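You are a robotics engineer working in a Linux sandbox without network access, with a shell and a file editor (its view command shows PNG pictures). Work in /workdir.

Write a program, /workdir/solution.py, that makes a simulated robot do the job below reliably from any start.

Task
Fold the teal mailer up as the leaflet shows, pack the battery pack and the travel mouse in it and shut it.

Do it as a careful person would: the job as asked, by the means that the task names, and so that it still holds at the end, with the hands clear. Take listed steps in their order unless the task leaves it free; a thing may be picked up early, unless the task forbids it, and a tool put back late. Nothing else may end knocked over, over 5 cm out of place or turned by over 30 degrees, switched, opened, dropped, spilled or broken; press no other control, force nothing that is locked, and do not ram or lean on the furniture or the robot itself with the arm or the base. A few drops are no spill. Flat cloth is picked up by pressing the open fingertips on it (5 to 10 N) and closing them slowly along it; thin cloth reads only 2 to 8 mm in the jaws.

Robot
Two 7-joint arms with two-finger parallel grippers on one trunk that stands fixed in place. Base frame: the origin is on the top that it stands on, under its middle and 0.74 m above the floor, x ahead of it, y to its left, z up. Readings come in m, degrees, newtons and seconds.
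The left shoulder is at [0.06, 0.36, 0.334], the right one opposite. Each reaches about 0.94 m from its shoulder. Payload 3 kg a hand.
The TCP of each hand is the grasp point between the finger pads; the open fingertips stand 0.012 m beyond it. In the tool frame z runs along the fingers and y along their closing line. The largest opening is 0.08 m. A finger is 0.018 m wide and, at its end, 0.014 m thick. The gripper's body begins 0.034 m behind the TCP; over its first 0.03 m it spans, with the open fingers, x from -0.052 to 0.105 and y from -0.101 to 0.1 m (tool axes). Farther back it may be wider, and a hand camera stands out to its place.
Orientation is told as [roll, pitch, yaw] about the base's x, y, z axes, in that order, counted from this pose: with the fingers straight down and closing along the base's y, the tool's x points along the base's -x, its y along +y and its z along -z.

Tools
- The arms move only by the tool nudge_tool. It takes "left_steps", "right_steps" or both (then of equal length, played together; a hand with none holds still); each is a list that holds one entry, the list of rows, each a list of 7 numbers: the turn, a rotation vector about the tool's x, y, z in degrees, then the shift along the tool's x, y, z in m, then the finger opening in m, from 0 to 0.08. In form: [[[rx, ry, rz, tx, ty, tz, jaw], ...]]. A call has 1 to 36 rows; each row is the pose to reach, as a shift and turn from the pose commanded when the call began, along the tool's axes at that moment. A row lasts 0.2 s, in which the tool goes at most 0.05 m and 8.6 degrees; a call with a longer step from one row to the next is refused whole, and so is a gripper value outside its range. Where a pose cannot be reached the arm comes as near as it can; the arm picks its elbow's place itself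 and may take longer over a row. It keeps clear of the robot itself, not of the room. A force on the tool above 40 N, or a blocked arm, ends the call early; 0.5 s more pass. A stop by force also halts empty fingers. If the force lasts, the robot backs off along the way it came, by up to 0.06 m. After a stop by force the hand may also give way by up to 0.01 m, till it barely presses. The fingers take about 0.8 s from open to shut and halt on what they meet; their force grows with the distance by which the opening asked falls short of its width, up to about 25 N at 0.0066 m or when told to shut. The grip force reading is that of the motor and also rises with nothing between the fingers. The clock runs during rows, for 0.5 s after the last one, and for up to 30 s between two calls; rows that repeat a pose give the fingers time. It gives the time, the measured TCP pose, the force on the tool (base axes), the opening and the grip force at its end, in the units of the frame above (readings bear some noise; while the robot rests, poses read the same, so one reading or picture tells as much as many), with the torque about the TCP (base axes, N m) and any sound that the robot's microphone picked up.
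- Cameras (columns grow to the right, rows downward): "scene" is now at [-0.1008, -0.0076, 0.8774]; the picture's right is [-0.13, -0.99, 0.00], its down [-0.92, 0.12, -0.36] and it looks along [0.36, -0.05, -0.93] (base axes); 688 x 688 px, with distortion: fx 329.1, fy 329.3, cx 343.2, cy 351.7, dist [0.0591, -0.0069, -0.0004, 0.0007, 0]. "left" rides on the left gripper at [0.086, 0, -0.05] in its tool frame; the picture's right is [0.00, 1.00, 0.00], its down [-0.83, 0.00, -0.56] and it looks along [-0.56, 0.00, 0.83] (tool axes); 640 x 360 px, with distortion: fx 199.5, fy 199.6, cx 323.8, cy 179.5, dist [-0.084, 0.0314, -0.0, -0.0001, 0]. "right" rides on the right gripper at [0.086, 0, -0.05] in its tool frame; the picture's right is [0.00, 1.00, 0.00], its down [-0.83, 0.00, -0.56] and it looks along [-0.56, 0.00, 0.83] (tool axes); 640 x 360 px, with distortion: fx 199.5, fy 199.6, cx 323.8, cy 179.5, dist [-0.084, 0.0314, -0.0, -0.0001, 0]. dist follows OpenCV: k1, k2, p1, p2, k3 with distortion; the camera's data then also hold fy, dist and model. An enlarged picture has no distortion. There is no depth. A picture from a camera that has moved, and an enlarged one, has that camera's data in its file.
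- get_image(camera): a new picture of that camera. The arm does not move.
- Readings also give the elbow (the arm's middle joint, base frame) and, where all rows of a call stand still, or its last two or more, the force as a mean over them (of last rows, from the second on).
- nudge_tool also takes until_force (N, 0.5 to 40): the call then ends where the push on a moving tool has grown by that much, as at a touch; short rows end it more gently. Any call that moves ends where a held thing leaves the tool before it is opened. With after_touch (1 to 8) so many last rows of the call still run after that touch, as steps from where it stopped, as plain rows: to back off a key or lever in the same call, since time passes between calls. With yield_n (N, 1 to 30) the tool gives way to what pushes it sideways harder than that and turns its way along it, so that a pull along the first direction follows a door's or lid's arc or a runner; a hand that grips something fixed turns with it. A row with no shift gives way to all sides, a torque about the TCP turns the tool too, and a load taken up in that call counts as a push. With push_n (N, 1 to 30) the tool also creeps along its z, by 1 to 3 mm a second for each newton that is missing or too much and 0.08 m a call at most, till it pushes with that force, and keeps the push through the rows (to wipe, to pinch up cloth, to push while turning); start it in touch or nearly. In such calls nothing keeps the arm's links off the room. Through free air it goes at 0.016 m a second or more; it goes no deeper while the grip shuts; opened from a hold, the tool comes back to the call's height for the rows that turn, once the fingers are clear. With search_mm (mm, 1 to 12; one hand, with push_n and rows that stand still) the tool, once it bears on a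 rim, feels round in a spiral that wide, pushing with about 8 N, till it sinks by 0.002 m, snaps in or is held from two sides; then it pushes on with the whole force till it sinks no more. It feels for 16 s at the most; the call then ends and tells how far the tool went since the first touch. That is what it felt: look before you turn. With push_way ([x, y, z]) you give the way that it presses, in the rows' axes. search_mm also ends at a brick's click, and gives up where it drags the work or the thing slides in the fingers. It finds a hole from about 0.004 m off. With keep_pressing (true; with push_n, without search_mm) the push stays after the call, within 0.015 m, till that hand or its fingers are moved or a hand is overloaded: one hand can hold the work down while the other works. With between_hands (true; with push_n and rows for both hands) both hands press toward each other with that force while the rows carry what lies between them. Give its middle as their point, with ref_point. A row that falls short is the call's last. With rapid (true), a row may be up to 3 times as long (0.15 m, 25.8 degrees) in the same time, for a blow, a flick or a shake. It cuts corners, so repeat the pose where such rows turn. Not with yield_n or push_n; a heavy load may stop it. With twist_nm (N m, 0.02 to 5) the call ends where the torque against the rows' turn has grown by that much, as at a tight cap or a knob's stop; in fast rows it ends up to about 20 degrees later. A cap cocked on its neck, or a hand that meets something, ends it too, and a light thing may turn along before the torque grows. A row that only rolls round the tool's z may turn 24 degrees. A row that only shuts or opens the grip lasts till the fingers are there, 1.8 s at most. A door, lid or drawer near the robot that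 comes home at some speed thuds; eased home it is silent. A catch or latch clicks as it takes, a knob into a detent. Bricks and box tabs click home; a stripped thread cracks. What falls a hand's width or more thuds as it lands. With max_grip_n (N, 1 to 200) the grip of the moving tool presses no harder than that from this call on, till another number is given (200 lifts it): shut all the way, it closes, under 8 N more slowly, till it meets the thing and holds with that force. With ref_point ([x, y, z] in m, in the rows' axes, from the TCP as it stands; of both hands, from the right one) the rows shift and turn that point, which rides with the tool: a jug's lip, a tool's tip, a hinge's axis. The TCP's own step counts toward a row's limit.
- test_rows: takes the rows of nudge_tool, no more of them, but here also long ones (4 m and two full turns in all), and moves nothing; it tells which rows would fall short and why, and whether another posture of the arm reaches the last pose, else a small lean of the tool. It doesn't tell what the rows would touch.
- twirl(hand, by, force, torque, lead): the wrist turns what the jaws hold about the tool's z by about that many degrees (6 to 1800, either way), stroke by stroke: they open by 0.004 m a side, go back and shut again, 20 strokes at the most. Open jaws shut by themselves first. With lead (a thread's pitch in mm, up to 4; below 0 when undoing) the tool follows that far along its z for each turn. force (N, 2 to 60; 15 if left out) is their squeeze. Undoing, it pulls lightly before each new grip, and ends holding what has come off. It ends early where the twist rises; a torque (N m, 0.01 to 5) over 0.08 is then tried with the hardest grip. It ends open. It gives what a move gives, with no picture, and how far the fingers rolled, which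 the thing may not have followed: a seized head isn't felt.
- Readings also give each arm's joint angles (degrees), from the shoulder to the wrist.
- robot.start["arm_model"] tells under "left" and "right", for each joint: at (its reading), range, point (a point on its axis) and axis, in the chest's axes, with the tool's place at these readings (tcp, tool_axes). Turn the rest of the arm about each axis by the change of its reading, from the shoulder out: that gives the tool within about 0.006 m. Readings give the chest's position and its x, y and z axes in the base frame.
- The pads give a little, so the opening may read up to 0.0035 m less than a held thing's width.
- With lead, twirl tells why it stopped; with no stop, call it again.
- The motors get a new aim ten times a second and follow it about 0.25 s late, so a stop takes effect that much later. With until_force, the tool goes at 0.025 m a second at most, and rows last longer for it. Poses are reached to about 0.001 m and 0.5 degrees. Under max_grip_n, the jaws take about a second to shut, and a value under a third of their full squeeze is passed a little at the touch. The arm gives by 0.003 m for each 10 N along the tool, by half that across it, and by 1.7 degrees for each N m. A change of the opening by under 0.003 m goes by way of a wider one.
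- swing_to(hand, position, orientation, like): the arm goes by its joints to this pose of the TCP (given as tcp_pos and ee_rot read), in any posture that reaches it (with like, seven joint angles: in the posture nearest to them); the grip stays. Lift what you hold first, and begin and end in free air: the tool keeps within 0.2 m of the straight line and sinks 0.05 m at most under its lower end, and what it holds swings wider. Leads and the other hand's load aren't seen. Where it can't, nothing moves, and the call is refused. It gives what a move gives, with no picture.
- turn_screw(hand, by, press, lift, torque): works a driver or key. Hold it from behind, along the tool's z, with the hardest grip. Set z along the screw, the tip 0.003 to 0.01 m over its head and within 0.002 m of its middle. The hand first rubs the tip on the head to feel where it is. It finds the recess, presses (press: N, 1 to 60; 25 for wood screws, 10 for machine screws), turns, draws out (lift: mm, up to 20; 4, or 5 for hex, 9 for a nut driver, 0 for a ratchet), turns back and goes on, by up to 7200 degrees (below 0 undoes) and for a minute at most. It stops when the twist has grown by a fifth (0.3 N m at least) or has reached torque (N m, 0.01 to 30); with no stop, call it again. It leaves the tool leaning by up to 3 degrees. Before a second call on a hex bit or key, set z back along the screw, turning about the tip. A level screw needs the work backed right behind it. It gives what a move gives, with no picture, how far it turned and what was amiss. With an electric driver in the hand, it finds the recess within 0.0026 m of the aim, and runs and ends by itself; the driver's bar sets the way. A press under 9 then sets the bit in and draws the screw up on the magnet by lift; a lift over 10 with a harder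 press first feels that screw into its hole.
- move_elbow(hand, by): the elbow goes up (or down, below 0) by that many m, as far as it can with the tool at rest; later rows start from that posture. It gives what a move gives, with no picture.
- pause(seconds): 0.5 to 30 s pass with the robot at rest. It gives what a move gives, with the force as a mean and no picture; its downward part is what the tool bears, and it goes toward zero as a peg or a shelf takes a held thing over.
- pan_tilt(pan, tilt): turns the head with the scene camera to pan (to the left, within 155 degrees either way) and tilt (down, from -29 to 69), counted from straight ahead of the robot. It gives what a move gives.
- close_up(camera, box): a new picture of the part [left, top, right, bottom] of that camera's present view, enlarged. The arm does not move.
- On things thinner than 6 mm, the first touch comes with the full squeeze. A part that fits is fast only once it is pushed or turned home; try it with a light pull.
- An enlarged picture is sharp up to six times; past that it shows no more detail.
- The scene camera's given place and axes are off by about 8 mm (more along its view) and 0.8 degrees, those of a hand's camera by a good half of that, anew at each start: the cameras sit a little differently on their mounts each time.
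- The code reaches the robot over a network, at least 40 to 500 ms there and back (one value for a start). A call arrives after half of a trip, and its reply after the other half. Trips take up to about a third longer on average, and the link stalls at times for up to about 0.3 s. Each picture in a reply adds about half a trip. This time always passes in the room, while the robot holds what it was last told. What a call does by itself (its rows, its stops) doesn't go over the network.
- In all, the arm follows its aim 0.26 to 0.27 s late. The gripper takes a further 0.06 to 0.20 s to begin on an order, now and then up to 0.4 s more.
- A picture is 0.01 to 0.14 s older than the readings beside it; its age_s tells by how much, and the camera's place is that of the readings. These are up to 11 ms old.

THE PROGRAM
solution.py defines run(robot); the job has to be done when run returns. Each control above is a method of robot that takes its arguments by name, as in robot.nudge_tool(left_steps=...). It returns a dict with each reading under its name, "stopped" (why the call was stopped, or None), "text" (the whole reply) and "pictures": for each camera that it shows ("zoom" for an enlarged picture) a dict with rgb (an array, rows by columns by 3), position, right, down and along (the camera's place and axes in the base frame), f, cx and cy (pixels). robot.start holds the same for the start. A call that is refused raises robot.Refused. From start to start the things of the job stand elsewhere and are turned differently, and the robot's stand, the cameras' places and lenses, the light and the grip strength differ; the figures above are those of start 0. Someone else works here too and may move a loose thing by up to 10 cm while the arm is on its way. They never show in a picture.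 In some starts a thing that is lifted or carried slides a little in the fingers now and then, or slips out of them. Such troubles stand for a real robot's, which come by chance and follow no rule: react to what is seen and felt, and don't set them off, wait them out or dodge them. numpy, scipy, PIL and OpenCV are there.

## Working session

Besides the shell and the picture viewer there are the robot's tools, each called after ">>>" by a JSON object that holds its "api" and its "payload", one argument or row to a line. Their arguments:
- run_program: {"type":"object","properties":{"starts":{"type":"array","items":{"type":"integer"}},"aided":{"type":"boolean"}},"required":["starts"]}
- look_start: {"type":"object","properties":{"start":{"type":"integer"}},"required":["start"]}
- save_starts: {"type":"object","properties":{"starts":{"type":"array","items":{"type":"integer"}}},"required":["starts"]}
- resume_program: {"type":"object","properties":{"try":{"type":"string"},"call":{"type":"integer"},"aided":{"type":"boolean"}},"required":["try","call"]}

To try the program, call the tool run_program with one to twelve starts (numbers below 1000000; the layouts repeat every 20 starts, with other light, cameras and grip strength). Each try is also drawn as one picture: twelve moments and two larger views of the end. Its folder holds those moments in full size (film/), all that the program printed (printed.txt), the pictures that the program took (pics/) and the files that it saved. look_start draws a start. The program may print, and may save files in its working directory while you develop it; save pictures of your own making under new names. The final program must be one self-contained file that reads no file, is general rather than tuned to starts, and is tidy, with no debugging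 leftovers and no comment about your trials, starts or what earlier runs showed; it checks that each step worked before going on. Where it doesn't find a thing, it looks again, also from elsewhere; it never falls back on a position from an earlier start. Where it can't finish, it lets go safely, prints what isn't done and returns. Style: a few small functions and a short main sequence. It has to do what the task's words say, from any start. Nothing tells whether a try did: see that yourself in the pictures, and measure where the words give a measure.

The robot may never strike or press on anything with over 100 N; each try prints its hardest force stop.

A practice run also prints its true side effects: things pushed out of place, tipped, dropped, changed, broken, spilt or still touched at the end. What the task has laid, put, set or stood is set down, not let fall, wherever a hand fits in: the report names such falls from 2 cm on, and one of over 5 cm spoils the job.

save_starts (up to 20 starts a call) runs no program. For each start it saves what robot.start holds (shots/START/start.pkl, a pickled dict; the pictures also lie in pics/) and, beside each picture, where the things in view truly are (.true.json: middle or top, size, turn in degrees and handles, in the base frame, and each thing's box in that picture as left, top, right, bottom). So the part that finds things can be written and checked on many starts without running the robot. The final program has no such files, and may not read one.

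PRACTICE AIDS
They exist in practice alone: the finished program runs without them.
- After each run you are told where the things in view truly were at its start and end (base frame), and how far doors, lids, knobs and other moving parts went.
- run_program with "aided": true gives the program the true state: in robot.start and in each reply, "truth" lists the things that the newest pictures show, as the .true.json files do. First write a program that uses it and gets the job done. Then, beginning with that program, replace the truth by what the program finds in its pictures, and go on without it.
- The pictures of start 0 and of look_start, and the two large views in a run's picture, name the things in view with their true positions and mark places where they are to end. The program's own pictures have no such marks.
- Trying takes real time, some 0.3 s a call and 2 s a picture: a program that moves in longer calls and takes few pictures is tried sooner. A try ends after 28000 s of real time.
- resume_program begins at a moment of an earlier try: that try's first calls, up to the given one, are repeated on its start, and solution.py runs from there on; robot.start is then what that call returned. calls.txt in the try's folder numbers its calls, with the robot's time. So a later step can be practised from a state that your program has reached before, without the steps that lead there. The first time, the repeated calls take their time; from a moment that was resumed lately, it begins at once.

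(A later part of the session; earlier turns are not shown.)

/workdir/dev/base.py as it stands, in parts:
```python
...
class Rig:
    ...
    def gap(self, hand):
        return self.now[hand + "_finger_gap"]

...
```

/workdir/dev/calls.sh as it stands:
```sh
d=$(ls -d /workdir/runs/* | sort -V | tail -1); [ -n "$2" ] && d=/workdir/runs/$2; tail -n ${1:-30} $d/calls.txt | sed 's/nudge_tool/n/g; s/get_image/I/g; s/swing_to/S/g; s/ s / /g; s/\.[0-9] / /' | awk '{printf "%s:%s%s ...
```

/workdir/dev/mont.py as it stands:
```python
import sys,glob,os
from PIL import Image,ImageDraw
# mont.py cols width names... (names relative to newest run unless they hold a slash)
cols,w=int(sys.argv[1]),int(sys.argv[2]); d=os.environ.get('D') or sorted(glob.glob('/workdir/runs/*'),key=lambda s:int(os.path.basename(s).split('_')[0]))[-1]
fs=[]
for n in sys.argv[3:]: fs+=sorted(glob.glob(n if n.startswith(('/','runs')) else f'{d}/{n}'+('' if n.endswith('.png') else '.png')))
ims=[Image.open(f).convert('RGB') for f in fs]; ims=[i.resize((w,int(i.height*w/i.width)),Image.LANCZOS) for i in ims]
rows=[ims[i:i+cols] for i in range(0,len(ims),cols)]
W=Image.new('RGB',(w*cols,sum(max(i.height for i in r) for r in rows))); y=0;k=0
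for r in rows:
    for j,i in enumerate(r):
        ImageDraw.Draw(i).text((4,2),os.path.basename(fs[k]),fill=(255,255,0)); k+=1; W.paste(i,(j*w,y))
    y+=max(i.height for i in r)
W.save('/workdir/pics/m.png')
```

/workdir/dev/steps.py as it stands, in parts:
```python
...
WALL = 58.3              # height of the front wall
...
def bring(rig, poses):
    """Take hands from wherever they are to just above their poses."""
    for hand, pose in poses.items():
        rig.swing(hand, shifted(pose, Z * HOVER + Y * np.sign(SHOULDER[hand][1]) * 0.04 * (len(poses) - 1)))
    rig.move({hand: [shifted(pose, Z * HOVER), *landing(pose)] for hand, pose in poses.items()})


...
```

>>> {"api": "run_program", "payload": {
  "starts": [0,13,16,9],
  "aided": true
}}

```text
start 0: the program ran to its end; ended at 43 s after 22 calls; force stops 0; side effects: none; picture: runs/061_start0/film.png
truly, at the start (base frame, m): teal mailer middle [0.306, -0.037, 0.002], turned 110.0 degrees; battery pack middle [0.272, 0.32, 0.008], turned -108.0 degrees; teal mailer inside top [0.302, -0.038, 0.003], turned 110.0 degrees; travel mouse middle [0.305, -0.38, 0.013], turned 96.0 degrees; teal mailer right front ear middle [0.346, 0.095, 0.002], turned to -0.0 degrees (shut 90.0, open 0.0); teal mailer front wall middle [0.384, -0.009, 0.002], turned to 0.0 degrees (shut 90.0, open 0.0); teal mailer left inner wall middle [0.369, -0.212, 0.002], turned to 0.0 degrees (shut 90.0, open 0.0); teal mailer right wall top middle [0.254, 0.107, 0.002], turned to 0.0 degrees (shut 90.0, open 0.0); teal mailer right inner wall middle [0.243, 0.138, 0.002], turned to 0.0 degrees (shut 90.0, open 0.0); teal mailer right outer wall middle [0.265, 0.076, 0.002], turned to -0.0 degrees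 (shut 90.0, open 0.0); teal mailer left wall top middle [0.358, -0.181, 0.002], turned to 0.0 degrees (shut 90.0, open 0.0); teal mailer left front ear middle [0.421, -0.114, 0.002], turned to -0.0 degrees (shut 90.0, open 0.0); teal mailer left outer wall middle [0.347, -0.15, 0.002], turned to -0.0 degrees (shut 90.0, open 0.0)
truly, at the end (base frame, m): teal mailer middle [0.306, -0.037, 0.002], turned 110.0 degrees; battery pack middle [0.272, 0.32, 0.008], turned -108.0 degrees; teal mailer inside top [0.302, -0.038, 0.003], turned 110.0 degrees; travel mouse middle [0.305, -0.38, 0.013], turned 96.0 degrees; teal mailer back wall middle [0.227, -0.065, 0.002], turned to -0.0 degrees (shut 90.0, open 0.0); teal mailer front wall middle [0.384, -0.009, 0.002], turned to 0.0 degrees (shut 90.0, open 0.0); teal mailer right outer wall middle [0.265, 0.076, 0.002], turned to -0.0 degrees (shut 90.0, open 0.0); teal mailer left outer wall middle [0.347, -0.15, 0.002], turned to -0.0 degrees (shut 90.0, open 0.0); teal mailer right back ear middle [0.191, 0.04, 0.002], turned to 0.0 degrees (shut 90.0, open 0.0); teal mailer left back ear middle [0.267, -0.169, 0.002], turned to 0.0 degrees (shut 90.0, open 0.0); teal mailer right front ear middle [0.346, 0.095, 0.002], turned to -0.0 degrees (shut 90.0, open 0.0); teal mailer lid middle [0.15, -0.093, 0.002], turned to -0.0 degrees (shut 90.0, open 0.0); teal mailer right wall top middle [0.254, 0.107, 0.002], turned to 0.0 degrees (shut 90.0, open 0.0); teal mailer left front ear middle [0.421, -0.114, 0.002], turned to -0.0 degrees (shut 90.0, open 0.0); teal mailer left wall top middle [0.358, -0.181, 0.002], turned to 0.0 degrees (shut 90.0, open 0.0); teal mailer right lid wing middle [0.116, 0.002, 0.002],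 turned to 0.0 degrees (shut 90.0, open 0.0)
truly, parts that move: teal mailer right front ear turns from 90 (shut) to 0 (open) degrees: -0 at the start, -0 to -0 on the way, -0 at the end; teal mailer front wall turns from 90 (shut) to 0 (open) degrees: 0 at the start, 0 to 0 on the way, 0 at the end; teal mailer left inner wall turns from 90 (shut) to 0 (open) degrees: 0 at the start, 0 to 0 on the way, 0 at the end; teal mailer right wall top turns from 90 (shut) to 0 (open) degrees: 0 at the start, 0 to 0 on the way, 0 at the end; teal mailer right inner wall turns from 90 (shut) to 0 (open) degrees: 0 at the start, 0 to 0 on the way, 0 at the end; teal mailer right outer wall turns from 90 (shut) to 0 (open) degrees: -0 at the start, -0 to -0 on the way, -0 at the end; teal mailer left wall top turns from 90 (shut) to 0 (open) degrees: 0 at the start, 0 to 0 on the way, 0 at the end; teal mailer left front ear turns from 90 (shut) to 0 (open) degrees: -0 at the start, -0 to -0 on the way, -0 at the end
== survey 0.0
  p01 start   @[0.306, -0.037, 0.002] 110.0 tilt0
  p02 calib   @[0.306, -0.037, 0.002] 110.0 tilt0
  p03 calib   @[0.306, -0.037, 0.002] 110.0 tilt0
  p04 calib   @[0.306, -0.037, 0.002] 110.0 tilt0
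  p05 calib   @[0.306, -0.037, 0.002] 110.0 tilt0
  p06 calib   @[0.306, -0.037, 0.002] 110.0 tilt0
== first 33.6
  p07 flat   @[0.306, -0.037, 0.002] 110.0 tilt0
ERR Refused('it found no way there; nothing moved')
  p08 s   @[0.306, -0.037, 0.002] 110.0 tilt0

start 13: the program ran to its end; ended at 62 s after 33 calls; force stops 0; side effects: none; picture: runs/061_start13/film.png
truly, at the start (base frame, m): teal mailer middle [0.331, -0.098, 0.002], turned 126.0 degrees; battery pack middle [0.352, 0.16, 0.008], turned 147.0 degrees; teal mailer inside top [0.328, -0.1, 0.003], turned 126.0 degrees; travel mouse middle [0.305, -0.48, 0.013], turned 96.0 degrees; teal mailer front wall middle [0.398, -0.049, 0.002], turned to 0.0 degrees (shut 90.0, open 0.0); teal mailer left front ear middle [0.463, -0.139, 0.002], turned to -0.0 degrees (shut 90.0, open 0.0); teal mailer right front ear middle [0.332, 0.04, 0.002], turned to -0.0 degrees (shut 90.0, open 0.0); teal mailer left inner wall middle [0.44, -0.248, 0.002], turned to 0.0 degrees (shut 90.0, open 0.0); teal mailer left outer wall middle [0.402, -0.195, 0.002], turned to -0.0 degrees (shut 90.0, open 0.0); teal mailer left wall top middle [0.421, -0.222, 0.002], turned to 0.0 degrees (shut 90.0, open 0.0); teal mailer right outer wall middle [0.26, 0.0, 0.002], turned to -0.0 degrees (shut 90.0, open 0.0); teal mailer right wall top middle [0.241, 0.026, 0.002], turned to 0.0 degrees (shut 90.0, open 0.0); teal mailer left back ear middle [0.33, -0.236, 0.002], turned to 0.0 degrees (shut 90.0, open 0.0); teal mailer right inner wall middle [0.222, 0.052, 0.002], turned to 0.0 degrees (shut 90.0, open 0.0); teal mailer left lid wing middle [0.256, -0.277, 0.002], turned to 0.0 degrees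 (shut 90.0, open 0.0); teal mailer back wall middle [0.264, -0.147, 0.002], turned to -0.0 degrees (shut 90.0, open 0.0)
truly, at the end (base frame, m): teal mailer middle [0.331, -0.098, 0.002], turned 126.0 degrees; battery pack middle [0.394, 0.371, 0.008], turned -177.0 degrees; teal mailer inside top [0.328, -0.1, 0.003], turned 126.0 degrees; travel mouse middle [0.305, -0.48, 0.013], turned 96.0 degrees; teal mailer back wall middle [0.264, -0.147, 0.002], turned to -0.0 degrees (shut 90.0, open 0.0); teal mailer front wall middle [0.398, -0.049, 0.002], turned to 0.0 degrees (shut 90.0, open 0.0); teal mailer right outer wall middle [0.26, 0.0, 0.002], turned to -0.0 degrees (shut 90.0, open 0.0); teal mailer left outer wall middle [0.402, -0.195, 0.002], turned to -0.0 degrees (shut 90.0, open 0.0); teal mailer right back ear middle [0.199, -0.056, 0.002], turned to 0.0 degrees (shut 90.0, open 0.0); teal mailer right front ear middle [0.332, 0.04, 0.002], turned to -0.0 degrees (shut 90.0, open 0.0); teal mailer left back ear middle [0.33, -0.236, 0.002], turned to 0.0 degrees (shut 90.0, open 0.0); teal mailer left front ear middle [0.463, -0.139, 0.002], turned to -0.0 degrees (shut 90.0, open 0.0); teal mailer right wall top middle [0.241, 0.026, 0.002], turned to 0.0 degrees (shut 90.0, open 0.0); teal mailer lid middle [0.197, -0.195, 0.002], turned to -0.0 degrees (shut 90.0, open 0.0); teal mailer left wall top middle [0.421, -0.222, 0.002], turned to 0.0 degrees (shut 90.0, open 0.0); teal mailer right inner wall middle [0.222, 0.052, 0.002], turned to 0.0 degrees (shut 90.0, open 0.0)
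truly, parts that move: teal mailer front wall turns from 90 (shut) to 0 (open) degrees: 0 at the start, 0 to 0 on the way, 0 at the end; teal mailer left front ear turns from 90 (shut) to 0 (open) degrees: -0 at the start, -0 to -0 on the way, -0 at the end; teal mailer right front ear turns from 90 (shut) to 0 (open) degrees: -0 at the start, -0 to -0 on the way, -0 at the end; teal mailer left inner wall turns from 90 (shut) to 0 (open) degrees: 0 at the start, 0 to 0 on the way, 0 at the end; teal mailer left outer wall turns from 90 (shut) to 0 (open) degrees: -0 at the start, -0 to -0 on the way, -0 at the end; teal mailer left wall top turns from 90 (shut) to 0 (open) degrees: 0 at the start, 0 to 0 on the way, 0 at the end; teal mailer right outer wall turns from 90 (shut) to 0 (open) degrees: -0 at the start, -0 to -0 on the way, -0 at the end; teal mailer right wall top turns from 90 (shut) to 0 (open) degrees: 0 at the start, 0 to 0 on the way, 0 at the end
== survey 0.0
  p01 start   @[0.331, -0.098, 0.002] 126.0 tilt0
  p02 calib   @[0.331, -0.098, 0.002] 126.0 tilt0
  p03 calib   @[0.331, -0.098, 0.002] 126.0 tilt0
  p04 calib   @[0.331, -0.098, 0.002] 126.0 tilt0
  p05 calib   @[0.331, -0.098, 0.002] 126.0 tilt0
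  p06 calib   @[0.331, -0.098, 0.002] 126.0 tilt0
  p07 l   @[0.331, -0.098, 0.002] 126.0 tilt0
item t=40 l p[0.3516, 0.1598, 0.0177] d[-0.4 -0.2 -1.1] F[-0.5, -1.0, 0.1] g0.0314 q[ 34  18   1 161   0   0   1]
shifted t=46 l p[0.3946, 0.3712, 0.0185] d[ 1.8 -0.4 -0.8] F[0.1, 0.0, -0.1] g0.0314 q[  0  17   1 164   8  -2  -5]
  p08 parked   @[0.331, -0.098, 0.002] 126.0 tilt0
== first 53.8
  p09 flat   @[0.331, -0.098, 0.002] 126.0 tilt0
ERR Refused('it found no way there; nothing moved')
  p10 s   @[0.331, -0.098, 0.002] 126.0 tilt0

start 16: the program ran to its end; ended at 129 s after 51 calls; force stops 0; side effects: none; picture: runs/061_start16/film.png
truly, at the start (base frame, m): teal mailer middle [0.213, -0.109, 0.002], turned 78.0 degrees; battery pack middle [0.313, 0.149, 0.008], turned -175.0 degrees; teal mailer inside top [0.209, -0.108, 0.003], turned 78.0 degrees; travel mouse middle [0.255, -0.48, 0.013], turned 96.0 degrees; blue test lead middle [0.04, -0.887, 0.003]; blue test plug middle [-0.058, -0.845, 0.006], turned 90.0 degrees; blue test plug middle [-0.058, -0.929, 0.006], turned 90.0 degrees; red trackball ball middle [0.094, -0.55, 0.024], turned -147.0 degrees; small white dish middle [0.094, -0.55, 0.01], turned -147.0 degrees; white test plug middle [-0.058, -0.977, 0.006], turned 90.0 degrees; white test lead middle [0.04, -1.019, 0.003]; white test plug middle [-0.058, -1.061, 0.006], turned 90.0 degrees; teal mailer right front ear middle [0.317, -0.017, 0.002], turned to -0.0 degrees (shut 90.0, open 0.0); teal mailer front wall middle [0.295, -0.126, 0.002], turned to 0.0 degrees (shut 90.0, open 0.0)
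truly, at the end (base frame, m): teal mailer middle [0.195, -0.102, 0.002], turned 75.0 degrees; battery pack middle [0.27, 0.184, 0.008], turned -166.0 degrees; teal mailer inside top [0.191, -0.101, 0.003], turned 75.0 degrees; travel mouse middle [0.255, -0.48, 0.013], turned 96.0 degrees; teal mailer left front ear middle [0.227, -0.226, 0.028], turned to -0.7 degrees (shut 90.0, open 0.0); teal mailer front wall middle [0.257, -0.119, 0.029], turned to 69.9 degrees (shut 90.0, open 0.0); teal mailer left inner wall middle [0.146, -0.281, 0.002], turned to -0.0 degrees (shut 90.0, open 0.0); teal mailer left wall top middle [0.155, -0.25, 0.002], turned to -0.0 degrees (shut 90.0, open 0.0); teal mailer left outer wall middle [0.163, -0.218, 0.002], turned to 0.0 degrees (shut 90.0, open 0.0); teal mailer right inner wall middle [0.245, 0.077, 0.002], turned to -0.0 degrees (shut 90.0, open 0.0); teal mailer right front ear middle [0.286, -0.012, 0.028], turned to -0.7 degrees (shut 90.0, open 0.0); red trackball ball middle [0.094, -0.55, 0.024], turned -147.0 degrees; teal mailer right wall top middle [0.236, 0.046, 0.002], turned to 0.0 degrees (shut 90.0, open 0.0); small white dish middle [0.094, -0.55, 0.01], turned -147.0 degrees; teal mailer left back ear middle [0.087, -0.187, 0.002], turned to 0.0 degrees (shut 90.0, open 0.0)
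truly, parts that move: teal mailer right front ear turns from 90 (shut) to 0 (open) degrees: -0 at the start, -0.8 to -0 on the way, -0.7 at the end; teal mailer front wall turns from 90 (shut) to 0 (open) degrees: 0 at the start, 0 to 125.9 on the way, 69.9 at the end; teal mailer right inner wall turns from 90 (shut) to 0 (open) degrees: 0 at the start, 0 to 0 on the way, -0 at the end; teal mailer right wall top turns from 90 (shut) to 0 (open) degrees: 0 at the start, 0 to 0 on the way, 0 at the end; teal mailer left front ear turns from 90 (shut) to 0 (open) degrees: -0 at the start, -0.8 to -0 on the way, -0.7 at the end; teal mailer left inner wall turns from 90 (shut) to 0 (open) degrees: 0 at the start, 0 to 0 on the way, -0 at the end; teal mailer left wall top turns from 90 (shut) to 0 (open) degrees: 0 at the start, 0 to 0 on the way, -0 at the end; teal mailer left outer wall turns from 90 (shut) to 0 (open) degrees: -0 at the start, -0 to 0.1 on the way, 0 at the end
== survey 0.0
  p01 start   @[0.213, -0.109, 0.002] 78.0 tilt0
  p02 calib   @[0.213, -0.109, 0.002] 78.0 tilt0
  p03 calib   @[0.213, -0.109, 0.002] 78.0 tilt0
  p04 calib   @[0.213, -0.109, 0.002] 78.0 tilt0
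  p05 calib   @[0.213, -0.109, 0.002] 78.0 tilt0
  p06 calib   @[0.213, -0.109, 0.002] 78.0 tilt0
  p07 l   @[0.213, -0.109, 0.002] 78.0 tilt0
item t=39 l p[0.3138, 0.149, 0.0191] d[0.8 0.  0.3] F[0.4, -0.8, -0.1] g0.0 q[ 38  17  -1 165 -10  -2  52]
shifted t=44 l p[0.3925, 0.3721, 0.0189] d[-0.3  0.5 -0.4] F[-0.3, 0.2, 0.5] g0.0 q[ -3  17   1 164   0  -2  44]
  p08 parked   @[0.213, -0.109, 0.002] 78.0 tilt0
== first 53.1
  p09 flat   @[0.213, -0.109, 0.002] 78.0 tilt0
push t=74 r p[0.3258, -0.1625, 0.0128] d[ 1.7 -0.6 -0.1] F[11.3, -4.0, -0.4] g0.0001 q[ 142  -38 -126  155  -90   30  -69]
lifted t=81 r p[0.3152, -0.1565, 0.0493] d[ 1.2 -0.5  0.6] F[7.7, -3.6, 1.5] g0.0001 q[ 139  -41 -112  150  -56   54  -91]
TXT 89.4 None right hand out of reach, approached as far as the arm can: row 14 (row 14: the arm would meet the robot's body; short by 0.006 m and 1.0 degrees)
folded t=89 r p[0.2506, -0.1714, 0.0539] d[0. 0. 0.] F[3.4, 1.1, 0.0] g0.0001 q[ 130  -21 -110  174  -20   10 -127]
  p10 r FW=112  @[0.212, -0.11, 0.002] 78.0 tilt0
TXT 116.7 None right hand out of reach, approached as far as the arm can: row 3 (row 3: the arm would meet the robot's body; short by 0.011 m and 3.0 degrees)
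TXT 117.5 None right hand out of reach, approached as far as the arm can: row 1 (row 1: the arm would meet the robot's body; short by 0.02 m and 0.0 degrees)
  p11 fw FW=70  @[0.195, -0.102, 0.002] 75.0 tilt0
ERR Trouble('fw')
  p12 s FW=70  @[0.195, -0.102, 0.002] 75.0 tilt0

start 9: the program ran to its end; ended at 62 s after 33 calls; force stops 0; side effects: none; picture: runs/061_start9/film.png
truly, at the start (base frame, m): teal mailer middle [0.257, -0.142, 0.002], turned 111.0 degrees; battery pack middle [0.416, 0.007, 0.008], turned -121.0 degrees; teal mailer inside top [0.253, -0.144, 0.003], turned 111.0 degrees; travel mouse middle [0.301, -0.479, 0.013], turned 95.0 degrees; teal mailer front wall middle [0.335, -0.113, 0.002], turned to 0.0 degrees (shut 90.0, open 0.0); teal mailer right front ear middle [0.295, -0.01, 0.002], turned to -0.0 degrees (shut 90.0, open 0.0); teal mailer left front ear middle [0.373, -0.218, 0.002], turned to -0.0 degrees (shut 90.0, open 0.0); teal mailer left inner wall middle [0.322, -0.316, 0.002], turned to 0.0 degrees (shut 90.0, open 0.0); teal mailer right outer wall middle [0.214, -0.03, 0.002], turned to -0.0 degrees (shut 90.0, open 0.0); teal mailer left wall top middle [0.311, -0.286, 0.002], turned to 0.0 degrees (shut 90.0, open 0.0); teal mailer right wall top middle [0.203, 0.001, 0.002], turned to 0.0 degrees (shut 90.0, open 0.0); teal mailer right inner wall middle [0.192, 0.031, 0.002], turned to 0.0 degrees (shut 90.0, open 0.0); teal mailer left outer wall middle [0.299, -0.255, 0.002], turned to -0.0 degrees (shut 90.0, open 0.0)
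truly, at the end (base frame, m): teal mailer middle [0.257, -0.142, 0.002], turned 111.0 degrees; battery pack middle [0.408, 0.067, 0.008], turned -108.0 degrees; teal mailer inside top [0.253, -0.144, 0.003], turned 111.0 degrees; travel mouse middle [0.301, -0.479, 0.013], turned 95.0 degrees; teal mailer back wall middle [0.179, -0.172, 0.002], turned to -0.0 degrees (shut 90.0, open 0.0); teal mailer front wall middle [0.335, -0.113, 0.002], turned to 0.0 degrees (shut 90.0, open 0.0); teal mailer right outer wall middle [0.214, -0.03, 0.002], turned to -0.0 degrees (shut 90.0, open 0.0); teal mailer right back ear middle [0.141, -0.067, 0.002], turned to 0.0 degrees (shut 90.0, open 0.0); teal mailer left outer wall middle [0.299, -0.255, 0.002], turned to -0.0 degrees (shut 90.0, open 0.0); teal mailer left back ear middle [0.219, -0.275, 0.002], turned to 0.0 degrees (shut 90.0, open 0.0); teal mailer right front ear middle [0.295, -0.01, 0.002], turned to -0.0 degrees (shut 90.0, open 0.0); teal mailer right wall top middle [0.203, 0.001, 0.002], turned to 0.0 degrees (shut 90.0, open 0.0); teal mailer lid middle [0.102, -0.201, 0.002], turned to -0.0 degrees (shut 90.0, open 0.0); teal mailer left front ear middle [0.373, -0.218, 0.002], turned to -0.0 degrees (shut 90.0, open 0.0); teal mailer left wall top middle [0.311, -0.286, 0.002], turned to 0.0 degrees (shut 90.0, open 0.0); teal mailer right lid wing middle [0.066, -0.106, 0.002], turned to 0.0 degrees (shut 90.0, open 0.0)
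truly, parts that move: teal mailer front wall turns from 90 (shut) to 0 (open) degrees: 0 at the start, 0 to 0 on the way, 0 at the end; teal mailer right front ear turns from 90 (shut) to 0 (open) degrees: -0 at the start, -0 to -0 on the way, -0 at the end; teal mailer left front ear turns from 90 (shut) to 0 (open) degrees: -0 at the start, -0 to -0 on the way, -0 at the end; teal mailer left inner wall turns from 90 (shut) to 0 (open) degrees: 0 at the start, 0 to 0 on the way, 0 at the end; teal mailer right outer wall turns from 90 (shut) to 0 (open) degrees: -0 at the start, -0 to -0 on the way, -0 at the end; teal mailer left wall top turns from 90 (shut) to 0 (open) degrees: 0 at the start, 0 to 0 on the way, 0 at the end; teal mailer right wall top turns from 90 (shut) to 0 (open) degrees: 0 at the start, 0 to 0 on the way, 0 at the end; teal mailer right inner wall turns from 90 (shut) to 0 (open) degrees: 0 at the start, 0 to 0 on the way, 0 at the end
== survey 0.0
  p01 start   @[0.257, -0.142, 0.002] 111.0 tilt0
  p02 calib   @[0.257, -0.142, 0.002] 111.0 tilt0
  p03 calib   @[0.257, -0.142, 0.002] 111.0 tilt0
  p04 calib   @[0.257, -0.142, 0.002] 111.0 tilt0
  p05 calib   @[0.257, -0.142, 0.002] 111.0 tilt0
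  p06 calib   @[0.257, -0.142, 0.002] 111.0 tilt0
  p07 l   @[0.257, -0.142, 0.002] 111.0 tilt0
item t=38 l p[0.4159, 0.0072, 0.0194] d[-0.1  0.2  0.6] F[0.4, -0.1, 1.1] g0.0 q[ 48  29  -2 135   4  16  11]
shifted t=45 l p[0.3928, 0.3721, 0.0195] d[0.  0.5 0.2] F[0.9, -0.6, -0.6] g0.0 q[  2  17   2 164  22  -2  -3]
  p08 parked   @[0.257, -0.142, 0.002] 111.0 tilt0
== first 54.8
  p09 flat   @[0.257, -0.142, 0.002] 111.0 tilt0
ERR Refused('it found no way there; nothing moved')
  p10 s   @[0.257, -0.142, 0.002] 111.0 tilt0
```

```bash
cd /workdir; for s in 0 13 9 16; do sh dev/calls.sh 9 061_start$s; done; tail -4 runs/061_start0/calls.txt; python - <<'E'
import pickle
for s in (16,9,13):
    p=pickle.load(open(f'runs/061_start{s}/p07.pkl','rb')); print(s,[t for t in p['truth'] if 'batt' in t['name']])
p=pickle.load(open(f'runs/061_start0/p02.pkl','rb')); print({k:(v if k!='rgb' else v.shape) for k,v in p['pictures']['zoom'].items()})
E
python dev/mont.py 3 520 runs/061_start16/p01.png runs/061_start16/p02.png runs/061_start0/p07.png runs/061_start16/p03.png runs/061_start16/p04.png runs/061_start16/p05.png runs/061_start16/p07.png runs/061_start9/p07.png runs/061_start13/p07.png
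```

```text
13:25I 14:29S 15:30I 16:33S 17:33close_up 18:34I 19:34I 20:42S 21:42I 
24:47n 25:49n 26:49I 27:53S 28:54close_up 29:54I 30:54I 31:61S 32:62I 
24:46n 25:49n 26:49I 27:54S 28:54close_up 29:55I 30:55I 31:62S 32:62I 
43:115pause 44:116n 45:117n 46:123S 47:127S 48:128close_up 49:128I 50:128I 51:128I 
18 34.5 s get_image
19 34.9 s get_image
20 42.2 s swing_to
21 42.8 s get_image
16 [{'name': 'battery pack', 'centre': [0.313, 0.149, 0.008], 'size': [0.054, 0.032, 0.016], 'yaw': -175.0, 'tilt': 0, 'foot_top_z': [0.0, 0.016]}]
9 [{'name': 'battery pack', 'centre': [0.416, 0.007, 0.008], 'size': [0.054, 0.032, 0.016], 'yaw': -121.0, 'tilt': 0, 'foot_top_z': [0.0, 0.016]}]
13 [{'name': 'battery pack', 'centre': [0.352, 0.16, 0.008], 'size': [0.054, 0.032, 0.016], 'yaw': 147.0, 'tilt': 0, 'foot_top_z': [0.0, 0.016]}]
{'position': array([-0.1008, -0.0076,  0.8774]), 'right': array([-0.1266, -0.992 ,  0.    ]), 'down': array([-0.9245,  0.118 , -0.3624]), 'along': array([ 0.3594, -0.0459, -0.932 ]), 'f': 1017.7, 'cx': 344.9, 'cy': 379.2, 'age_s': 0.111, 'rgb': (688, 688, 3)}
```

View /workdir/pics/m.png

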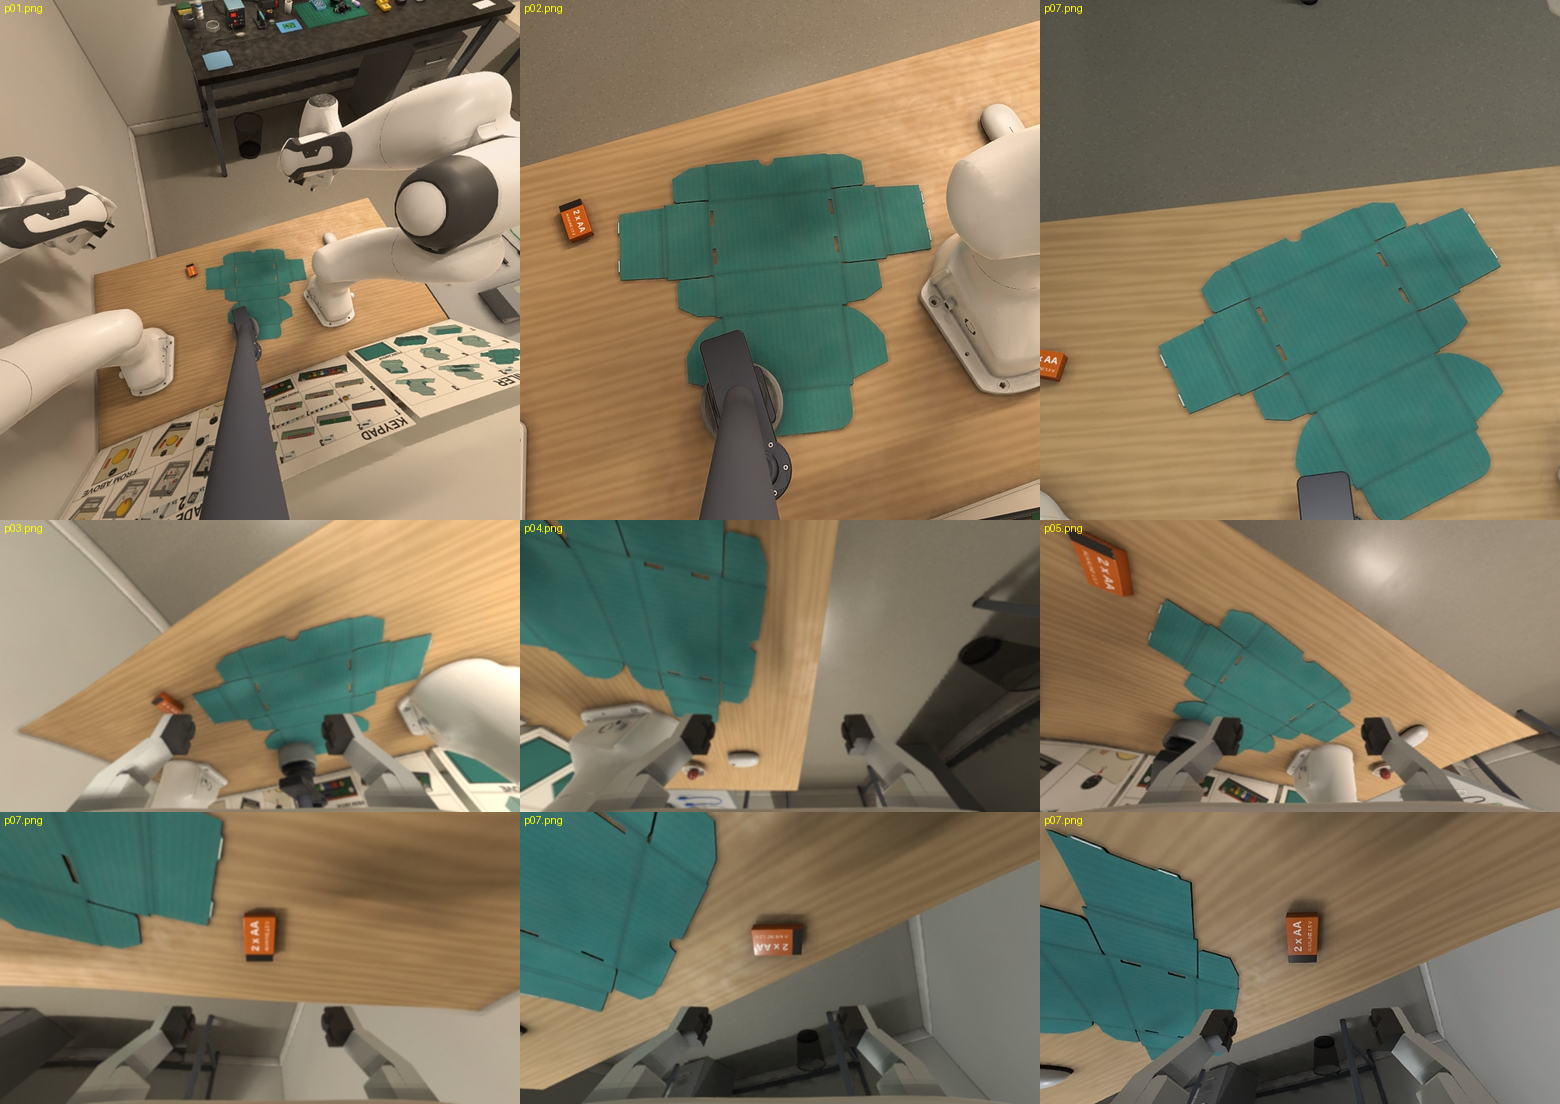

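```bash
cd /workdir
python - <<'E'
import pickle,numpy as np
s=pickle.load(open('shots/5/start.pkl','rb'))
for k,v in s['arm_model']['left'].items(): print(k,np.round(v,4).tolist())
print(s['chest position'],s['chest axes'])
E
grep -n "def bring" -A8 dev/steps.py
```

```text
at [9.8, 15.12, 4.32, 107.32, -1.33, 57.61, 14.67]
range [[-164.0, 164.0], [-99.0, 99.0], [-164.0, 164.0], [6.0, 174.0], [-164.0, 164.0], [-33.0, 179.0], [-209.0, 119.0]]
point [[0.06, 0.36, 0.0], [0.06, 0.36, 0.0], [0.1412, 0.346, 0.3051], [0.2184, 0.3263, 0.2836], [0.5753, 0.2348, 0.1476], [0.5753, 0.2348, 0.1476], [0.6604, 0.2125, 0.0406]]
axis [[0.0, 0.0, -1.0], [0.1702, 0.9854, 0.0], [-0.257, 0.0444, -0.9654], [0.2414, 0.9702, -0.0196], [-0.8169, 0.2141, 0.5356], [0.2535, 0.9673, 0.0], [0.0, 0.0, 1.0]]
37:def bring(rig, poses):
38-    """Take hands from wherever they are to just above their poses."""
39-    for hand, pose in poses.items():
40-        rig.swing(hand, shifted(pose, Z * HOVER + Y * np.sign(SHOULDER[hand][1]) * 0.04 * (len(poses) - 1)))
41-    rig.move({hand: [shifted(pose, Z * HOVER), *landing(pose)] for hand, pose in poses.items()})
42-
43-
44-def withdraw(rig, *hands, height=0.16):
45-    rig.move({h: [shifted(rig.pose(h), Z * 0.02), shifted(rig.pose(h), Z * max(0.02, height - rig.pose(h)[0][2]))]Traceback (most recent call last):
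  File "<stdin>", line 3, in <module>
    return _wrapfunc(a, 'round', decimals=decimals, out=out)
    return _wrapit(obj, method, *args, **kwds)
    result = getattr(arr, method)(*args, **kwds)
numpy._core._exceptions._UFuncOutputCastingError: Cannot cast ufunc 'multiply' output from dtype('float64') to dtype('bool') with casting rule 'same_kind'
```

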